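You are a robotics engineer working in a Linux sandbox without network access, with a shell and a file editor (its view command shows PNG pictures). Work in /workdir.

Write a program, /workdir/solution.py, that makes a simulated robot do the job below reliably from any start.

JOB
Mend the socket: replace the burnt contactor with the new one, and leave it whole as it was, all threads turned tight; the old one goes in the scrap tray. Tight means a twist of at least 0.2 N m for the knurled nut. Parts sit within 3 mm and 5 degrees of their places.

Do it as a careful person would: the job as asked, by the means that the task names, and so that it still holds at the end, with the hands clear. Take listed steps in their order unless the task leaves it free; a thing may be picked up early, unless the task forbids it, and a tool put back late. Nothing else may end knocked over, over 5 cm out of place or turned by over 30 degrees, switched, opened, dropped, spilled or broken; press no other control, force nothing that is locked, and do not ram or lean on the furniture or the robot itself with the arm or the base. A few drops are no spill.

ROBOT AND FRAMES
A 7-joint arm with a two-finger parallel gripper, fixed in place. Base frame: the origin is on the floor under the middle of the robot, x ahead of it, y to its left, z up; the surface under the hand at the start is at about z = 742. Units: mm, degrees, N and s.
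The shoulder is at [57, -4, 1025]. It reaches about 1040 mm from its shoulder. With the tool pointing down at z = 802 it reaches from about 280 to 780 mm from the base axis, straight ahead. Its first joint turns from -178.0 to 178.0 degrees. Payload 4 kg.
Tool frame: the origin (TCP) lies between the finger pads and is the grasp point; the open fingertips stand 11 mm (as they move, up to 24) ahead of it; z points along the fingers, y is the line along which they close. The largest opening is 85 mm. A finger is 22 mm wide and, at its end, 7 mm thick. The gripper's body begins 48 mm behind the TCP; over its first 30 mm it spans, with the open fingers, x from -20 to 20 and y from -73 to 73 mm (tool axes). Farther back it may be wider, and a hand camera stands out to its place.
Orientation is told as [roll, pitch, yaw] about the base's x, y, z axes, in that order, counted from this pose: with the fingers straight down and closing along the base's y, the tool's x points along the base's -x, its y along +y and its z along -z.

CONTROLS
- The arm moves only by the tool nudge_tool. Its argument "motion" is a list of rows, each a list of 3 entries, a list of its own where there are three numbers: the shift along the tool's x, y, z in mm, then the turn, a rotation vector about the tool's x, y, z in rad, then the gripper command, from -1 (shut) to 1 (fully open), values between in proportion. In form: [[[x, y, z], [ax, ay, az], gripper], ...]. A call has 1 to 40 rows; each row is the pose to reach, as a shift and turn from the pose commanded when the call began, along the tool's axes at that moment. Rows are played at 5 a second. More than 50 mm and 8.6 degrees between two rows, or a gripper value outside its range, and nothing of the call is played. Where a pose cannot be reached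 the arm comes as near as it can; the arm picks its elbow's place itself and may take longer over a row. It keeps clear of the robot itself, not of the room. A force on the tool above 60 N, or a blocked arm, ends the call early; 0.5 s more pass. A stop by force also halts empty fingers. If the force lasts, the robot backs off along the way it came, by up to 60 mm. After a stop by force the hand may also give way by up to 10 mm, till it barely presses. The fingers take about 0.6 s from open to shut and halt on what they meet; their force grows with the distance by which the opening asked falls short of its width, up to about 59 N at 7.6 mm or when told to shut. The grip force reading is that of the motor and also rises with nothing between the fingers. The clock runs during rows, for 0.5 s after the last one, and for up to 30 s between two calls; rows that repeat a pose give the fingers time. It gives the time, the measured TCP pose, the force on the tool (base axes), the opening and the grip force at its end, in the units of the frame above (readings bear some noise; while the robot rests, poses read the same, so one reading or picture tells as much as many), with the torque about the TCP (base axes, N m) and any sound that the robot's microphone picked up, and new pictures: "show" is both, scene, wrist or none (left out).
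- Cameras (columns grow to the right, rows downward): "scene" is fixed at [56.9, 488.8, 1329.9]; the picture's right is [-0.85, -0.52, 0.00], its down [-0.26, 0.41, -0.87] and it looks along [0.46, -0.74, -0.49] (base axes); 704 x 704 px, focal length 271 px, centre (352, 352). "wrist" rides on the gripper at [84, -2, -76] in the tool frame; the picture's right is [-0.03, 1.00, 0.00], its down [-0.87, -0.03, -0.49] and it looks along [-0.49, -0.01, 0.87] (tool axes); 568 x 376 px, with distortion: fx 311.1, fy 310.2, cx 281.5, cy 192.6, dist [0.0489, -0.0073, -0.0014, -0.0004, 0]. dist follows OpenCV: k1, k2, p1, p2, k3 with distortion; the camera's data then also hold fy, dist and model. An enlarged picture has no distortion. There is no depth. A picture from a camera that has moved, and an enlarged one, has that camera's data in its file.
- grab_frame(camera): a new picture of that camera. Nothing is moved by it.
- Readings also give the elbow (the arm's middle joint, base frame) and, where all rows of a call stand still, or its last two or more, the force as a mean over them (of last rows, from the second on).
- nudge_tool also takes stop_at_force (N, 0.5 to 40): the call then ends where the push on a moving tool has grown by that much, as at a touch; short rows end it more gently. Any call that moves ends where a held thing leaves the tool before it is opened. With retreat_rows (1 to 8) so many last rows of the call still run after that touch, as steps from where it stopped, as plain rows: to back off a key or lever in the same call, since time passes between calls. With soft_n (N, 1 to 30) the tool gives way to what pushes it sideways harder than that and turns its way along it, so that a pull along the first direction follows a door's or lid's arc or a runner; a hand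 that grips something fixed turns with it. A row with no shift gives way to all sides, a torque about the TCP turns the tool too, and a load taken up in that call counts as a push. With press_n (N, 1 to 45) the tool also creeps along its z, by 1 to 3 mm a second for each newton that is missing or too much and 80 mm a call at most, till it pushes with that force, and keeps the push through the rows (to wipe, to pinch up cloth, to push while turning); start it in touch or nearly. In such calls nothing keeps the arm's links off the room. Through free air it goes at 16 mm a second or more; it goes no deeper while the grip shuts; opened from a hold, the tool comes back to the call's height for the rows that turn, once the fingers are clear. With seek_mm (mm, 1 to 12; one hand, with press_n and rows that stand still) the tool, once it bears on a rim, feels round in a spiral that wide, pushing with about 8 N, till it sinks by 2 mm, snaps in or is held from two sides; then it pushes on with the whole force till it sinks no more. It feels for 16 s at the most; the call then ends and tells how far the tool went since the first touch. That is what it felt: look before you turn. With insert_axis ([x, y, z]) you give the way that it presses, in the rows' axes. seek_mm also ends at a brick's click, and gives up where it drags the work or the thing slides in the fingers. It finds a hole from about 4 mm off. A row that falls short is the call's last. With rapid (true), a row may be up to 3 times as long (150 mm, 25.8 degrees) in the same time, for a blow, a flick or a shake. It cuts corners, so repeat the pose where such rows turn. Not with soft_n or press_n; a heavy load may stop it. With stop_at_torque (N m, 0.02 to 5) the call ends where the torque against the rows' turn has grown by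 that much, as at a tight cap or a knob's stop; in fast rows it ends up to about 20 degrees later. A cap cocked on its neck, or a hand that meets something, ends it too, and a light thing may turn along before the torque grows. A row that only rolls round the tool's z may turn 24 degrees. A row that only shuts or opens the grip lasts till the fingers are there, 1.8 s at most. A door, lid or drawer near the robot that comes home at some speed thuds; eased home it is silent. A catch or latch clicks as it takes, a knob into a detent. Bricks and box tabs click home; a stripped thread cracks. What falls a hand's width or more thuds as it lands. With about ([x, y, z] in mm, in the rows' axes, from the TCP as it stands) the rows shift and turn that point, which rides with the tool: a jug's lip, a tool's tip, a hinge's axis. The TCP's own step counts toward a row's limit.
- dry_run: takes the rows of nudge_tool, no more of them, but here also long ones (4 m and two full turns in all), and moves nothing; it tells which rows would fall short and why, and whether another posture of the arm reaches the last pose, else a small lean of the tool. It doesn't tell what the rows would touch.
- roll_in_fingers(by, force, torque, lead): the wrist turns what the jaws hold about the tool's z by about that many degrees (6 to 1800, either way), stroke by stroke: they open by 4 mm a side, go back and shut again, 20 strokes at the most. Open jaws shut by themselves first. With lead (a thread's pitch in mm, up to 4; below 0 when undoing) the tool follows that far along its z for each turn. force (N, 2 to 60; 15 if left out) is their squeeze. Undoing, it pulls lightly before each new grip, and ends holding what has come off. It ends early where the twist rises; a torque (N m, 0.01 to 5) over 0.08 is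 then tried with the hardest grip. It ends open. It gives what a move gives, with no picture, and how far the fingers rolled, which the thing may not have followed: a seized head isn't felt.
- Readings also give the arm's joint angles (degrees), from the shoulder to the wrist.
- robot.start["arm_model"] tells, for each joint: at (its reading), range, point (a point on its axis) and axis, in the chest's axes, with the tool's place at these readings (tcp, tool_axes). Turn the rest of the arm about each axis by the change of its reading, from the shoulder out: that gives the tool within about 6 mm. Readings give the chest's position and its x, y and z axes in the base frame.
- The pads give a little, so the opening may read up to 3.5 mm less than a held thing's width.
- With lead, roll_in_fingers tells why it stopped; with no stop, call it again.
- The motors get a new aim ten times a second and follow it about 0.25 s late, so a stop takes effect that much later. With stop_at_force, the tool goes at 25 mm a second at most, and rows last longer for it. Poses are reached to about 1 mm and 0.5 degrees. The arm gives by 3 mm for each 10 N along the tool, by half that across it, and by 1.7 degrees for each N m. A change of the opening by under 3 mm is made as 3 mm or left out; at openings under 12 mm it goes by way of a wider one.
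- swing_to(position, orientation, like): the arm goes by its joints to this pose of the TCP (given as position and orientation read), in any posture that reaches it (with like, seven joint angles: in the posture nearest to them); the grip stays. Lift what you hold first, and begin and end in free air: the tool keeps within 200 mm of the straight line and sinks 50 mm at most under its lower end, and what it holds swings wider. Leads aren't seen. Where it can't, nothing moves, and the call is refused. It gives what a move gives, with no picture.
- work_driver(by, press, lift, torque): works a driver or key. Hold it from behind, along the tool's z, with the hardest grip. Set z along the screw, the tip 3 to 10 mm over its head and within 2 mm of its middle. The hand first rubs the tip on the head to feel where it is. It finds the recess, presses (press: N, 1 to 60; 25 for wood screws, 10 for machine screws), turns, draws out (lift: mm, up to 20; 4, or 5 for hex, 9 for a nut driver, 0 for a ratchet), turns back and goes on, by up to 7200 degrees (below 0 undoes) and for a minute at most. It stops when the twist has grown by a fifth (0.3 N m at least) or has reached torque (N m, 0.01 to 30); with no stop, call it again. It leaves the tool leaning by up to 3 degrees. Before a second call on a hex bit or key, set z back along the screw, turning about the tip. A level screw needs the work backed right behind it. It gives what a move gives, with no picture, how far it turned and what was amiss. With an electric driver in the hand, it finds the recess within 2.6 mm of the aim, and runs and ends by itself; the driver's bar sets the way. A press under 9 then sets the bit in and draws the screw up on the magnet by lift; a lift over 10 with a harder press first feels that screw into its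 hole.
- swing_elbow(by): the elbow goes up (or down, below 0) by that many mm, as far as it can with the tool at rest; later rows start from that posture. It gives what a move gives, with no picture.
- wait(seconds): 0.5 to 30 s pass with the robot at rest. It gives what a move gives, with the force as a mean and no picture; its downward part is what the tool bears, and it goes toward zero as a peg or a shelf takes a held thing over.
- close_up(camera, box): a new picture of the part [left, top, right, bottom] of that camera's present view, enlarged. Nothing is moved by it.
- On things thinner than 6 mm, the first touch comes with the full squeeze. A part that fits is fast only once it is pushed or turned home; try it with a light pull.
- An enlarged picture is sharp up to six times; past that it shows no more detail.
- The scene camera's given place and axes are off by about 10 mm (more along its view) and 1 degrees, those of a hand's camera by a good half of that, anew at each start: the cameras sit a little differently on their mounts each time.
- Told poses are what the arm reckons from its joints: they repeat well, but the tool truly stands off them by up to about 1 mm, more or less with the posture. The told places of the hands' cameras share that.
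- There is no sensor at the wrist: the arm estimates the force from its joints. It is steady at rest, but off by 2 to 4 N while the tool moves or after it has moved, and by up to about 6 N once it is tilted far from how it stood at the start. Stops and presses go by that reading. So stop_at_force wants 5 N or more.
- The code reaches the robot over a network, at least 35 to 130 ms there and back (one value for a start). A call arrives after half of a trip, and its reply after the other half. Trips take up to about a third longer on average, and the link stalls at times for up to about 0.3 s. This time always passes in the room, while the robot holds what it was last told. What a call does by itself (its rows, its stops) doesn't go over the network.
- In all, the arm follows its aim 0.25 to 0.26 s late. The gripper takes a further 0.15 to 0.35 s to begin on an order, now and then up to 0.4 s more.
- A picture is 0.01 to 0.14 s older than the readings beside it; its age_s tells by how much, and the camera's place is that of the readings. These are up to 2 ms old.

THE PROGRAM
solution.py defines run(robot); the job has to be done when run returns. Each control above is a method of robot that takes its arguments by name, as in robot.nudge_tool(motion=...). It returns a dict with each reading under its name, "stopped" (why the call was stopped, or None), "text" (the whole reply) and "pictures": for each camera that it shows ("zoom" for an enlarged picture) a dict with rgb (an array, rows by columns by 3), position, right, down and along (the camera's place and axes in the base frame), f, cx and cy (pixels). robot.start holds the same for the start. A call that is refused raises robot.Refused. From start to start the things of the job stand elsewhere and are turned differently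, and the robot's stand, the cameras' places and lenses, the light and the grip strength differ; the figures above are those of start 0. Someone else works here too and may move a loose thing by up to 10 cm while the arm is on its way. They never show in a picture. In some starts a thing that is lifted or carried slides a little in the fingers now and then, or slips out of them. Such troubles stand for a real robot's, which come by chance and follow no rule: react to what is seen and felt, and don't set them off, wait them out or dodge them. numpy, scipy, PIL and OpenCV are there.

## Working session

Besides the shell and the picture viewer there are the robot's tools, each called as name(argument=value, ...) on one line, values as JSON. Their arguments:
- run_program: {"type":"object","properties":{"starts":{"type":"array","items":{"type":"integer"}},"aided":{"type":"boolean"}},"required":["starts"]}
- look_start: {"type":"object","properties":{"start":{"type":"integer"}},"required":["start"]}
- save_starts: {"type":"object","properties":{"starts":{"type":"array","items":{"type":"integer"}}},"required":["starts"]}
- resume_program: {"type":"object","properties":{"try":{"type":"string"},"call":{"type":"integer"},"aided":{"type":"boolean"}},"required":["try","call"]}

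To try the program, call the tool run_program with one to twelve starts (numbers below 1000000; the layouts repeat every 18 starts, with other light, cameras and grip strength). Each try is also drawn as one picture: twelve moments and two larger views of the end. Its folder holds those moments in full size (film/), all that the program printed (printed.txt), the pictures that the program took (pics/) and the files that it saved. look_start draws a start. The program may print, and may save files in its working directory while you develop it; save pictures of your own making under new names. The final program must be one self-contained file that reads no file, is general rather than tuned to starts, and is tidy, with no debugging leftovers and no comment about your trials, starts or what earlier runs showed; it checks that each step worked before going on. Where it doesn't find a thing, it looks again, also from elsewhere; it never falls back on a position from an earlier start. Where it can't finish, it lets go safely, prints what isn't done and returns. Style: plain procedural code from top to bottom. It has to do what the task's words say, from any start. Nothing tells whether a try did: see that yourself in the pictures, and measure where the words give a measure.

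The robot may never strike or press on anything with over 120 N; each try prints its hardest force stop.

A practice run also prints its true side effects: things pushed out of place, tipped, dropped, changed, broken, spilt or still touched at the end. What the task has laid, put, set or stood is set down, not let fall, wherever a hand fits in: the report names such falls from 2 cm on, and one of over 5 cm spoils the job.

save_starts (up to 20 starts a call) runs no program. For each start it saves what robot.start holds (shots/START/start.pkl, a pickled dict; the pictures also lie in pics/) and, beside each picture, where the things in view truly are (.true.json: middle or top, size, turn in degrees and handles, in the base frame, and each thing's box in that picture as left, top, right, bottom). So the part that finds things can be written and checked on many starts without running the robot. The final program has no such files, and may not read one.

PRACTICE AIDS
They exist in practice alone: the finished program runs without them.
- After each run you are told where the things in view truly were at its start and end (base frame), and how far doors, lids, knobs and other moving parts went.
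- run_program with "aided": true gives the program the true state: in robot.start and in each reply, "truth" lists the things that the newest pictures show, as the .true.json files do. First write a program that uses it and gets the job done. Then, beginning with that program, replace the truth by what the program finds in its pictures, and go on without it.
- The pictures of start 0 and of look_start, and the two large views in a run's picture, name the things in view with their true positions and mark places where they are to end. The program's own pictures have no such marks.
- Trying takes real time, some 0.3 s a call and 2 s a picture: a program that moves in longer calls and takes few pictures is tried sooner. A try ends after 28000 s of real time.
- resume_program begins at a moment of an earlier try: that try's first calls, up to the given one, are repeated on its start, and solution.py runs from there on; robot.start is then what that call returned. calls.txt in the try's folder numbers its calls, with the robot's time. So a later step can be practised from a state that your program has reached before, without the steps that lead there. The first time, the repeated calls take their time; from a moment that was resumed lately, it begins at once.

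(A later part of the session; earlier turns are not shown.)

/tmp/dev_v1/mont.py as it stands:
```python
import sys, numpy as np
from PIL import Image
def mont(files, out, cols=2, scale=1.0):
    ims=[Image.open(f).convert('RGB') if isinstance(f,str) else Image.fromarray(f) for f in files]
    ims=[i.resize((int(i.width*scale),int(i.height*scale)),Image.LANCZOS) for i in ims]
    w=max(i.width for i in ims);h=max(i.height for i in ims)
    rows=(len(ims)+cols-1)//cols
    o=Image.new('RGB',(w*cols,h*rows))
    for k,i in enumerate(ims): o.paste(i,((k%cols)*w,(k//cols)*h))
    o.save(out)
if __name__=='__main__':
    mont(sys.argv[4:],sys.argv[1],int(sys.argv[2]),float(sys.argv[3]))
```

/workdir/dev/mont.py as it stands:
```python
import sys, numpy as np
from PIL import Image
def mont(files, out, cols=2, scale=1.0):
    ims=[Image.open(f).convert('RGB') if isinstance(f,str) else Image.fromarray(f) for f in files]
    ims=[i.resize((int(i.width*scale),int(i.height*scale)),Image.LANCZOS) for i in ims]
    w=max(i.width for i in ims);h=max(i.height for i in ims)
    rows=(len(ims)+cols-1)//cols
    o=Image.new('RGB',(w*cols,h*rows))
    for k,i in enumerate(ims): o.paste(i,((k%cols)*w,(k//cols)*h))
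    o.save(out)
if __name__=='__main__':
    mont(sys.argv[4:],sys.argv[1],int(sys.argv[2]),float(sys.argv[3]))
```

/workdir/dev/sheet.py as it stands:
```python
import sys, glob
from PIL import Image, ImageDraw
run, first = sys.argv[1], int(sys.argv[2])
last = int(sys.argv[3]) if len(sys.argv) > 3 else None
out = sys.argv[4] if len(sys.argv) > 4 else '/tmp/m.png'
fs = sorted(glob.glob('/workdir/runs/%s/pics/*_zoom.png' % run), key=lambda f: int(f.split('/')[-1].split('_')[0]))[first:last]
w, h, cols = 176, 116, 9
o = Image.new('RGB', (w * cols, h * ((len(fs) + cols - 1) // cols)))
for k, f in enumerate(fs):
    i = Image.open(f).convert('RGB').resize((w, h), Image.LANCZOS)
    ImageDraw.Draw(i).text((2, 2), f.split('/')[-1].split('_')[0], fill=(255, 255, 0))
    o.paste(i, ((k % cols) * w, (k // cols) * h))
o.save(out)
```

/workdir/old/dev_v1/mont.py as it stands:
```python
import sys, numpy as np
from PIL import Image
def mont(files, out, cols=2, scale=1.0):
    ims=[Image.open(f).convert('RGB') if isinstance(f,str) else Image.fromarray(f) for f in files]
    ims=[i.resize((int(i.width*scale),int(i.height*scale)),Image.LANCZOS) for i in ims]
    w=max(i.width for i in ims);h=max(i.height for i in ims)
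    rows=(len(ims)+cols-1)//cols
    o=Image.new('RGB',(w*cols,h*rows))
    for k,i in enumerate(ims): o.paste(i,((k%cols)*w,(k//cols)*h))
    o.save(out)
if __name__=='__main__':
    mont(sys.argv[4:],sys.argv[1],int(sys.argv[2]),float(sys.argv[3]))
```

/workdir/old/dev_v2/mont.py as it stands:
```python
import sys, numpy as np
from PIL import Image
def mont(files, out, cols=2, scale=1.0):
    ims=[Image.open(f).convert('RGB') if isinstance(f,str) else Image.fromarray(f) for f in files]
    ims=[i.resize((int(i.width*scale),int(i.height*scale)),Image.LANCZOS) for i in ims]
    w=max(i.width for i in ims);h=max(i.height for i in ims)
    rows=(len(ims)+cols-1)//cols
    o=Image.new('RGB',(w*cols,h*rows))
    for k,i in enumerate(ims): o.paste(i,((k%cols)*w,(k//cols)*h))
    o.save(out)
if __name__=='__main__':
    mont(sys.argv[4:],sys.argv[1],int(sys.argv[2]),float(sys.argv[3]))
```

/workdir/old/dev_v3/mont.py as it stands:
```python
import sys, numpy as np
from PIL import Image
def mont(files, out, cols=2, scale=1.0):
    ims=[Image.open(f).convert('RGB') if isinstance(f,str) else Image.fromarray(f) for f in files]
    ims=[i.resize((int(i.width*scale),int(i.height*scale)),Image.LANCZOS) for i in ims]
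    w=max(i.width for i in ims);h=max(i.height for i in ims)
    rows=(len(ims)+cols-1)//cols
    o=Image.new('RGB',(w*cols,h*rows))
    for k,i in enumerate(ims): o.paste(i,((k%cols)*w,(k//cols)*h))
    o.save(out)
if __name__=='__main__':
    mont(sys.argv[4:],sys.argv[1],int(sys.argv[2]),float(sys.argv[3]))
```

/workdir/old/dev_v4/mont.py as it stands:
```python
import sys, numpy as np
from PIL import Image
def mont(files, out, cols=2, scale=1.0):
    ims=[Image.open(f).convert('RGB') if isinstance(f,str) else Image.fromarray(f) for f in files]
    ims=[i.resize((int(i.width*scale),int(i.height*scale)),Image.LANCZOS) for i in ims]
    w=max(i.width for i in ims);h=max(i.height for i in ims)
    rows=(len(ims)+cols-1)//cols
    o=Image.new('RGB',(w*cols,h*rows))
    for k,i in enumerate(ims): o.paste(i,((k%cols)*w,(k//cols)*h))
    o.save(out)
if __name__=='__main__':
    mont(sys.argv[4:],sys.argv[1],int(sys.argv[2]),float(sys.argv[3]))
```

View /tmp/s80.png

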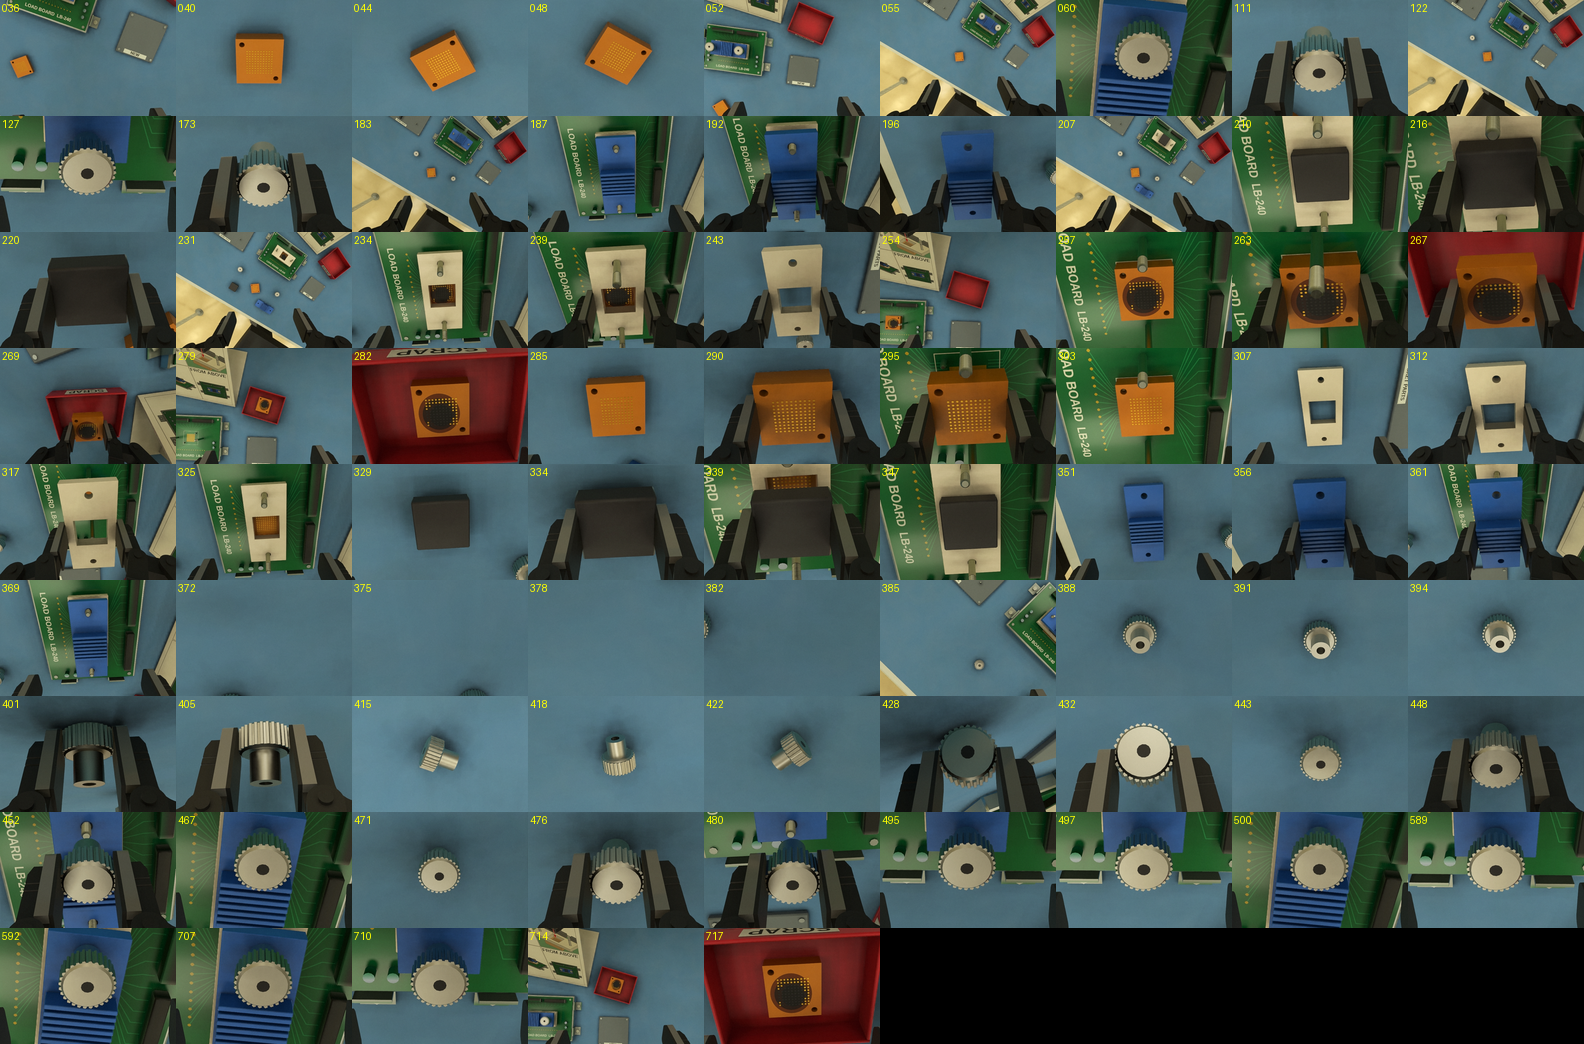

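View /tmp/s86.png

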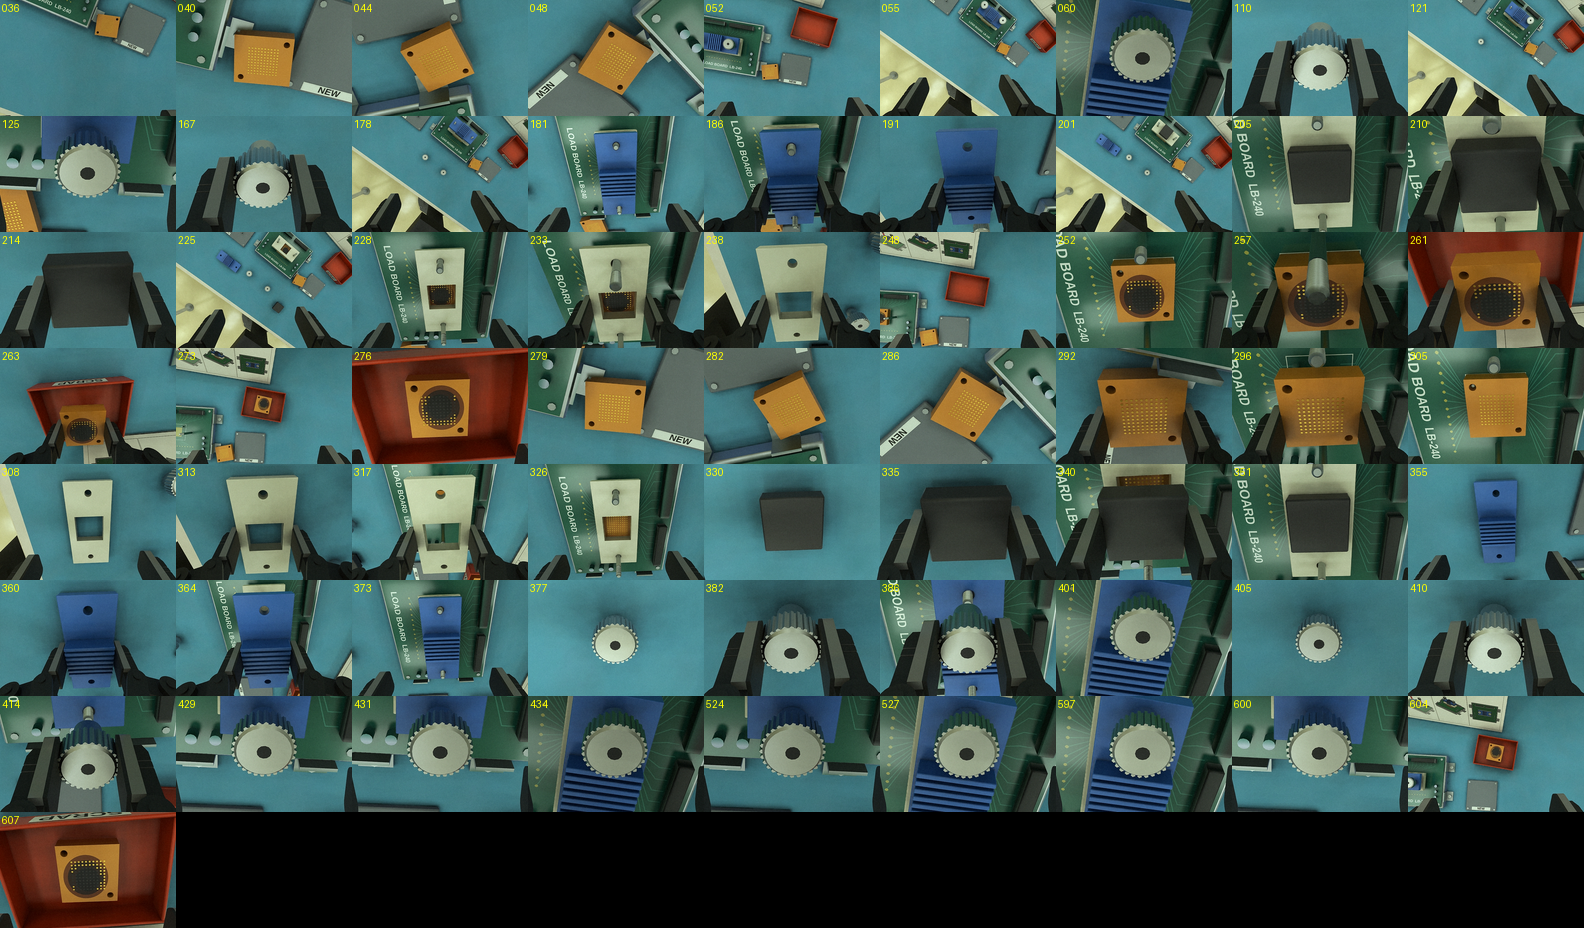

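View /tmp/s79.png

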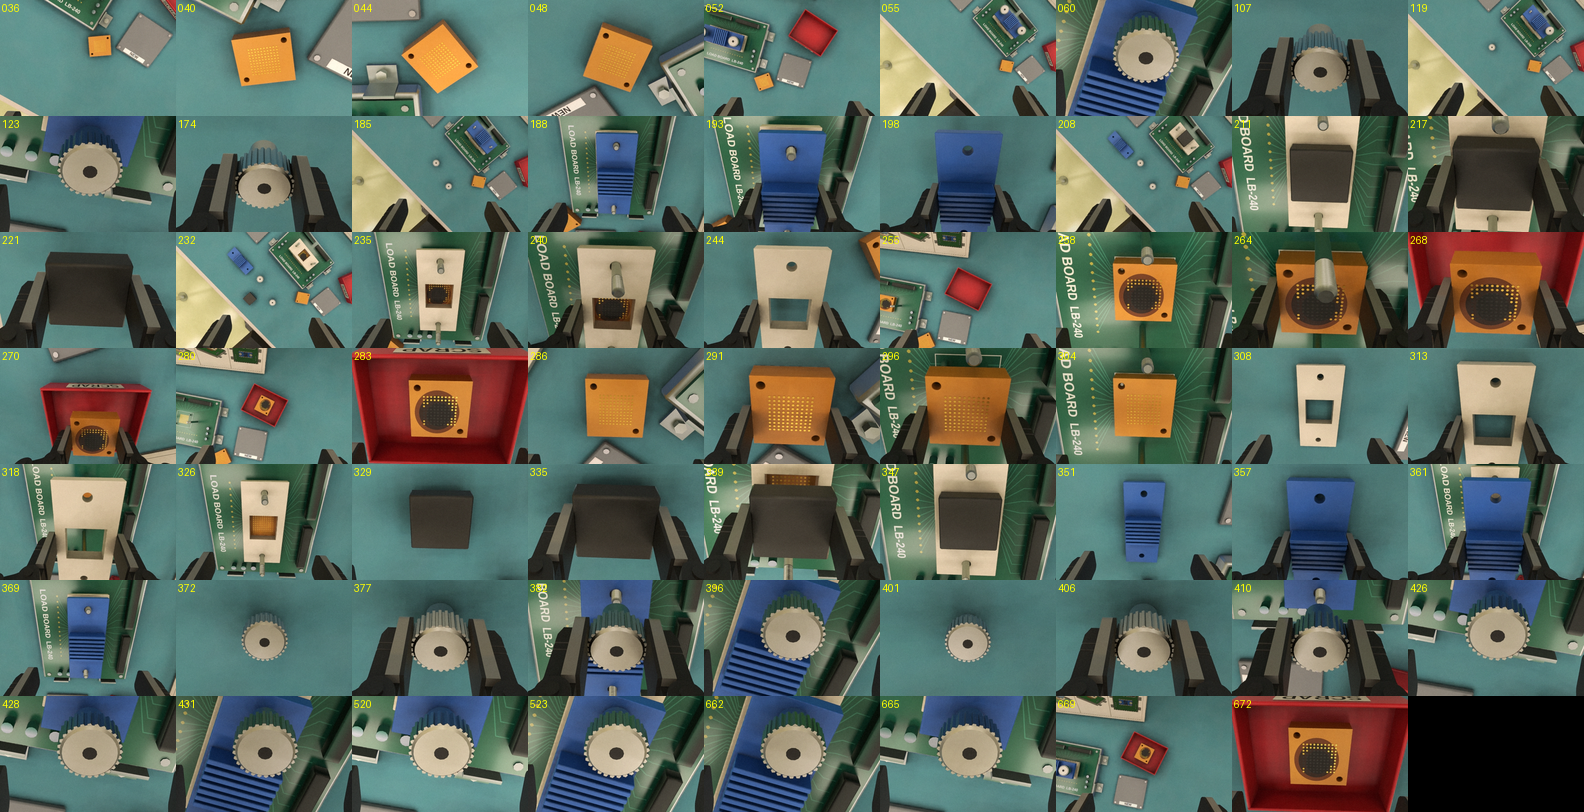

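View /tmp/s78.png

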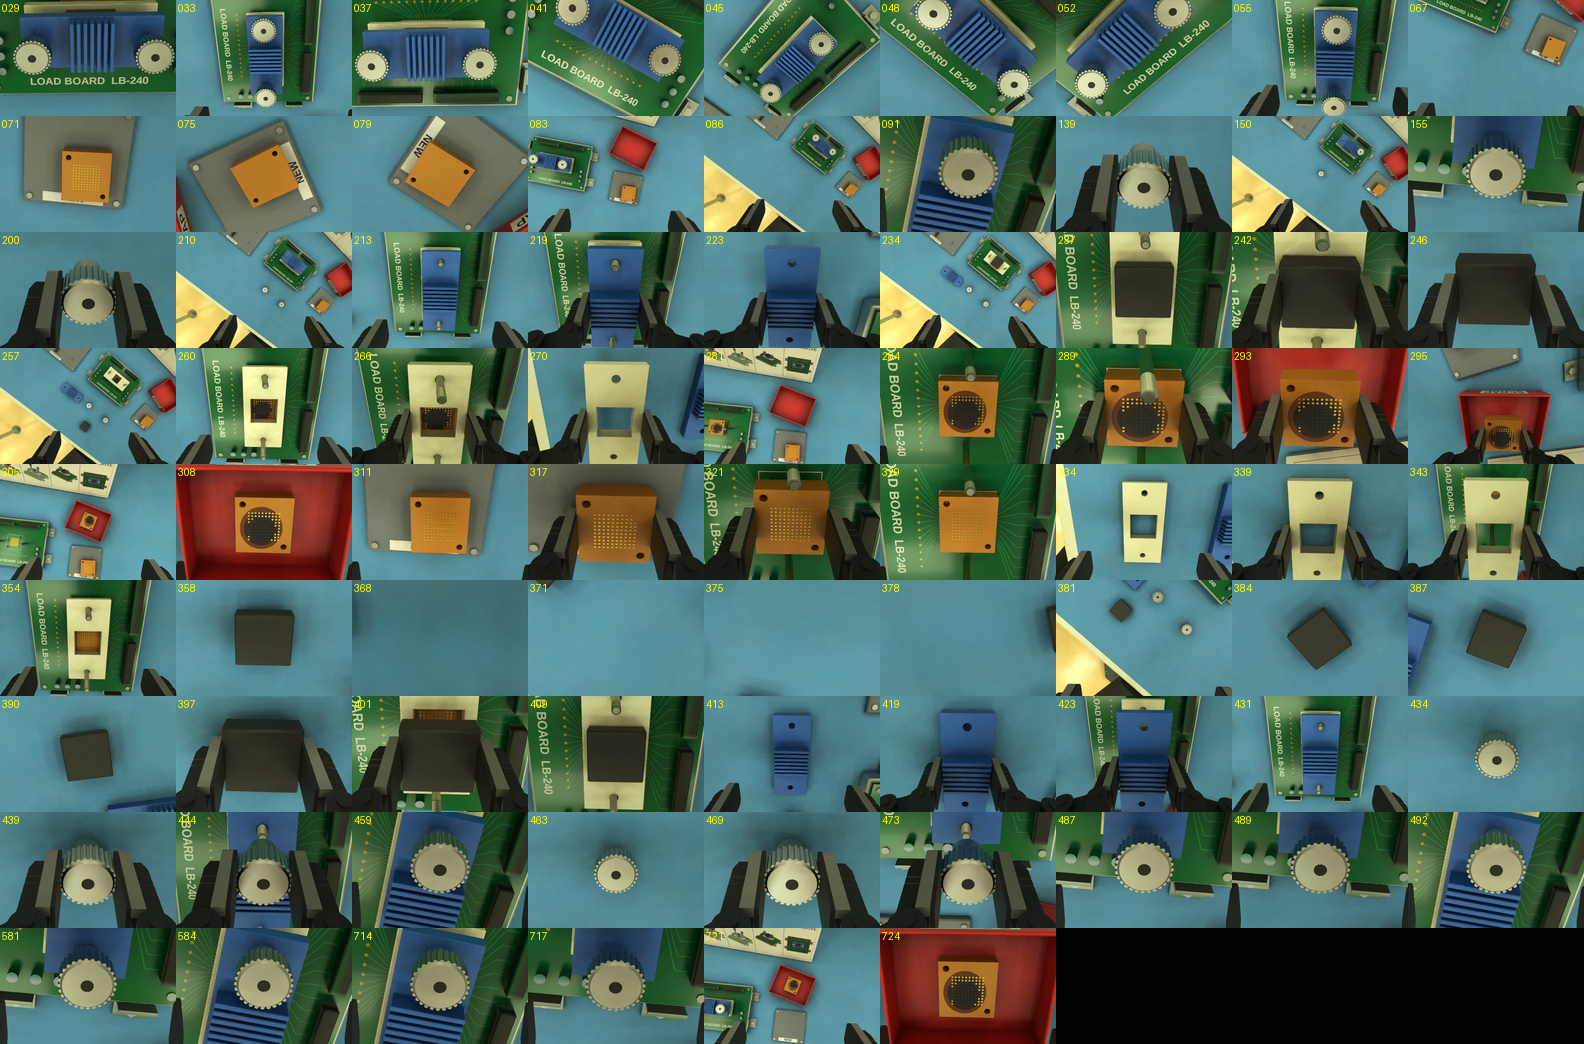

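```bash
cd /workdir && sed -i 's/w, h, cols = 176, 116, 9/w, h, cols = 118, 78, 13/' dev/sheet.py && for s in 75 76 77 81 82 83 84 85; do python3 dev/sheet.py 028_start$s 7 999 /tmp/s$s.png; done; python3 - <<'PY'
from PIL import Image
for name, ss in (('a',(75,76,77)),('b',(81,82,83)),('c',(84,85))):
    ims=[Image.open('/tmp/s%d.png'%s) for s in ss]
    o=Image.new('RGB',(ims[0].width,sum(i.height+12 for i in ims)),(255,255,255)); y=0
    for i in ims: o.paste(i,(0,y)); y+=i.height+12
    o.save('/tmp/g%s.png'%name)
PY
```

```text
(no output)
```

View /tmp/ga.png

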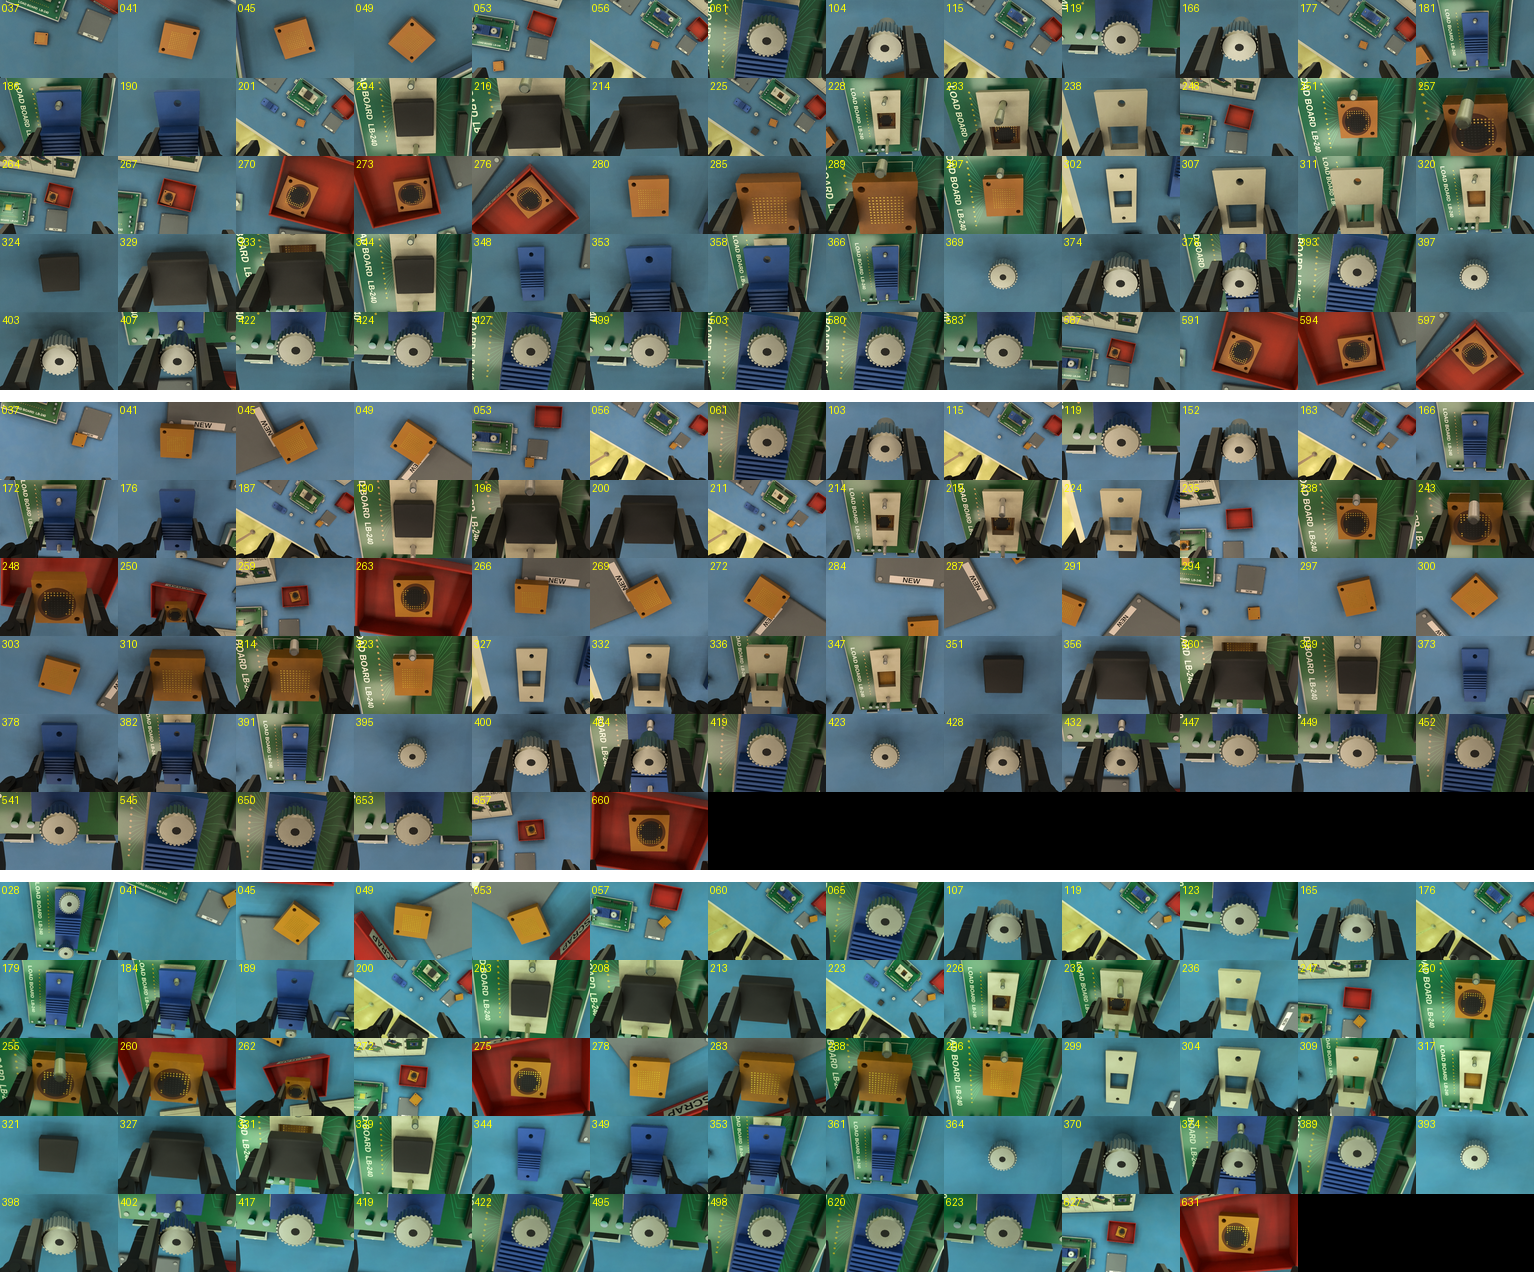

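View /tmp/gb.png

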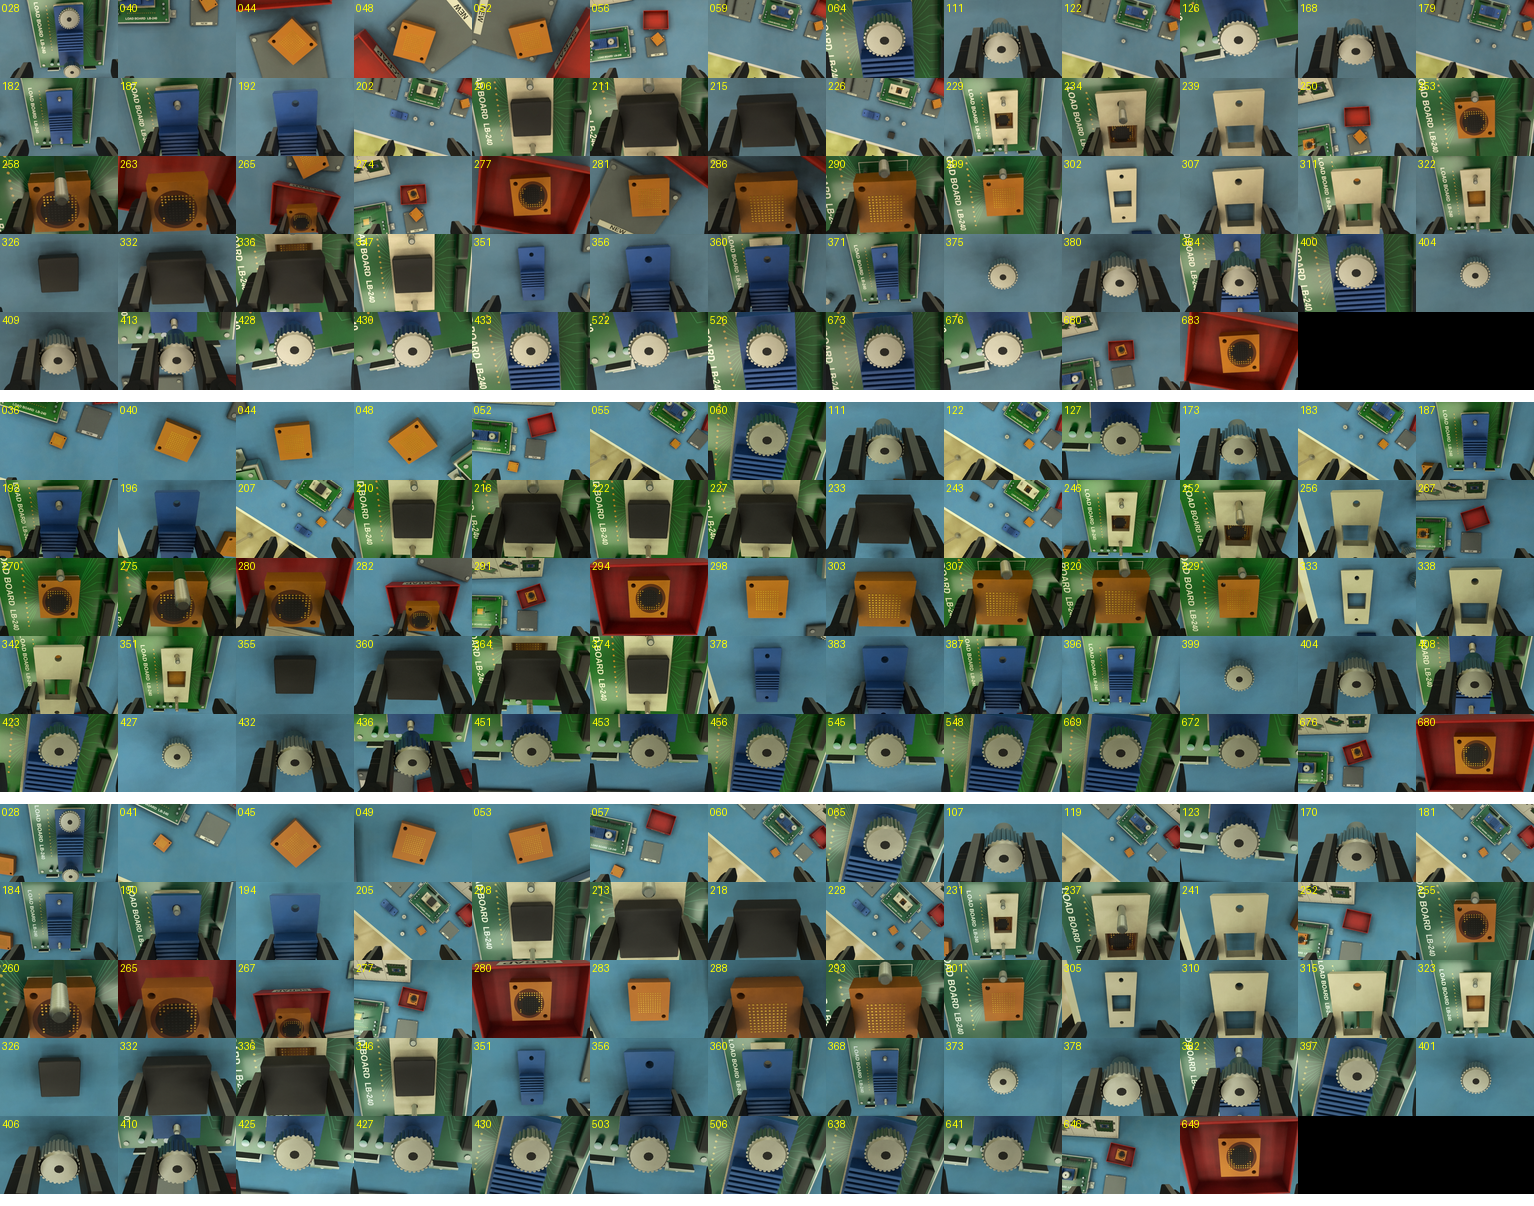

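View /tmp/gc.png

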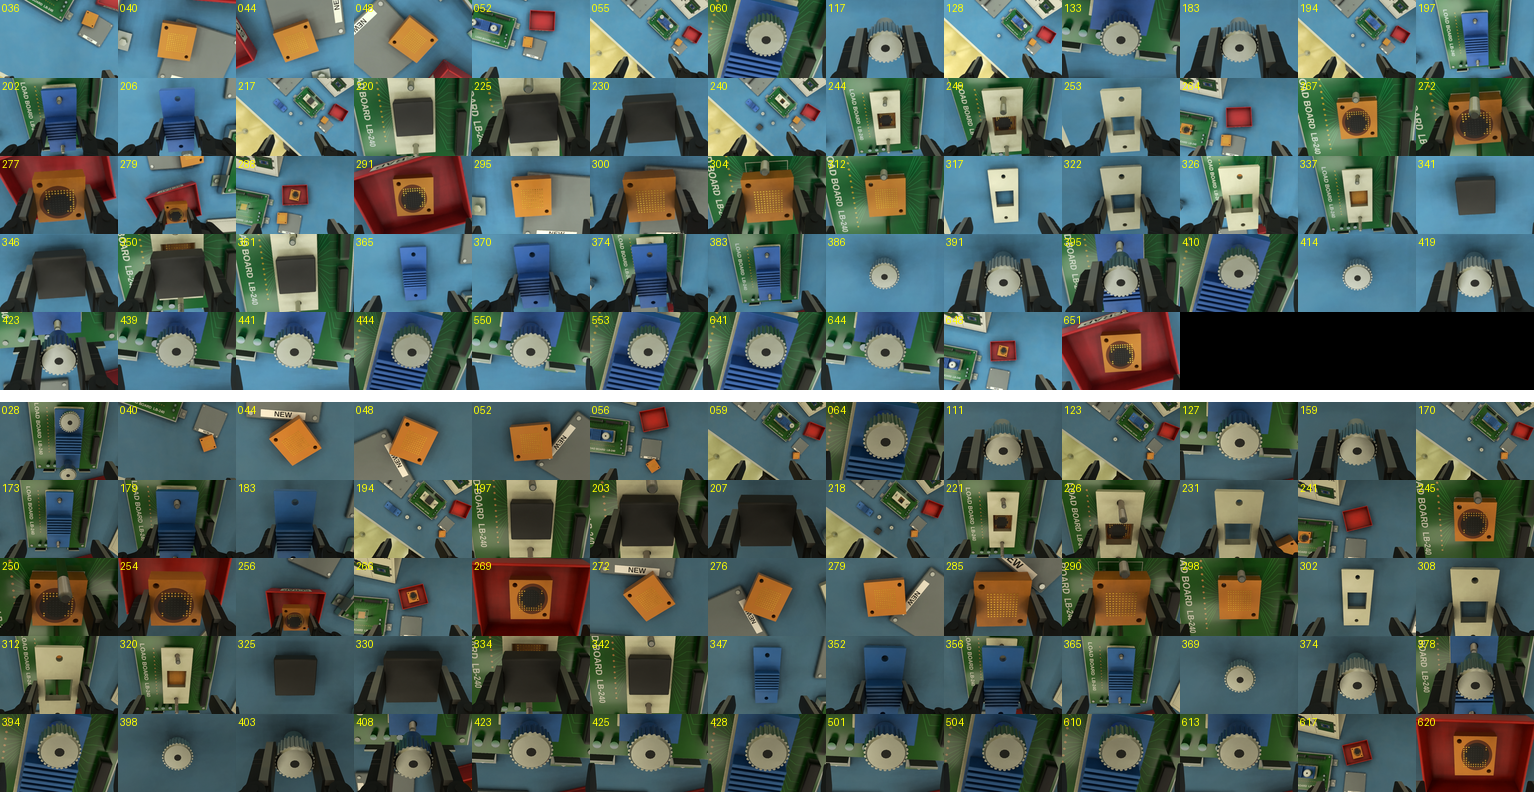

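```bash
cd /workdir/runs/028_start82 && python3 - <<'PY'
import glob
calls=[l.split() for l in open('calls.txt')]
pics=sorted(int(f.split('/')[-1].split('_')[0]) for f in glob.glob('pics/*_zoom.png'))
k=0; prev=0; out=[]
for c in calls:
    t=float(c[1]); tag=''
    if c[3]=='close_up': tag='PIC%d'%pics[k]; k+=1
    out.append((pics[max(k-1,0)], '%s:%s(%.1f)%s'%(c[0],c[3][:5],t-prev,tag))); prev=t
for lo,hi in ((210,233),(303,329)):
    print(' '.join(s for p,s in out if lo<=p<=hi)); print()
PY
cd pics && python3 ../../../dev/mont.py /tmp/m.png 4 0.62 210_zoom.png 216_zoom.png 222_zoom.png 227_zoom.png 303_zoom.png 307_zoom.png 320_zoom.png 329_zoom.png
```

```text
176:close(0.1)PIC210 177:nudge(1.2) 178:nudge(0.7) 179:nudge(3.0) 180:nudge(1.3) 181:close(0.1)PIC216 182:nudge(1.7) 183:nudge(1.1) 184:nudge(1.9) 185:nudge(0.8) 186:nudge(1.3) 187:close(0.1)PIC222 188:nudge(1.2) 189:nudge(0.8) 190:nudge(2.7) 191:nudge(1.4) 192:close(0.0)PIC227 193:nudge(1.4) 194:nudge(5.7) 195:swing(0.8) 196:nudge(0.7) 197:close(0.1)PIC233 198:nudge(0.8) 199:nudge(1.5) 200:nudge(1.9) 201:nudge(1.1) 202:nudge(1.7) 203:nudge(3.2) 204:swing(0.8) 205:nudge(0.8) 206:nudge(1.4)

263:close(0.1)PIC303 264:nudge(2.5) 265:nudge(3.6) 266:nudge(1.4) 267:close(0.0)PIC307 268:nudge(0.9) 269:nudge(2.5) 270:nudge(1.3) 271:nudge(17.2) 272:nudge(1.2) 273:nudge(14.3) 274:nudge(1.5) 275:nudge(1.6) 276:nudge(2.1) 277:nudge(1.5) 278:nudge(1.2) 279:close(0.0)PIC320 280:nudge(0.9) 281:nudge(2.5) 282:nudge(1.4) 283:nudge(0.7) 284:nudge(1.0) 285:nudge(1.7) 286:nudge(1.4) 287:close(0.0)PIC329 288:nudge(3.0) 289:swing(0.7) 290:nudge(0.8)
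```

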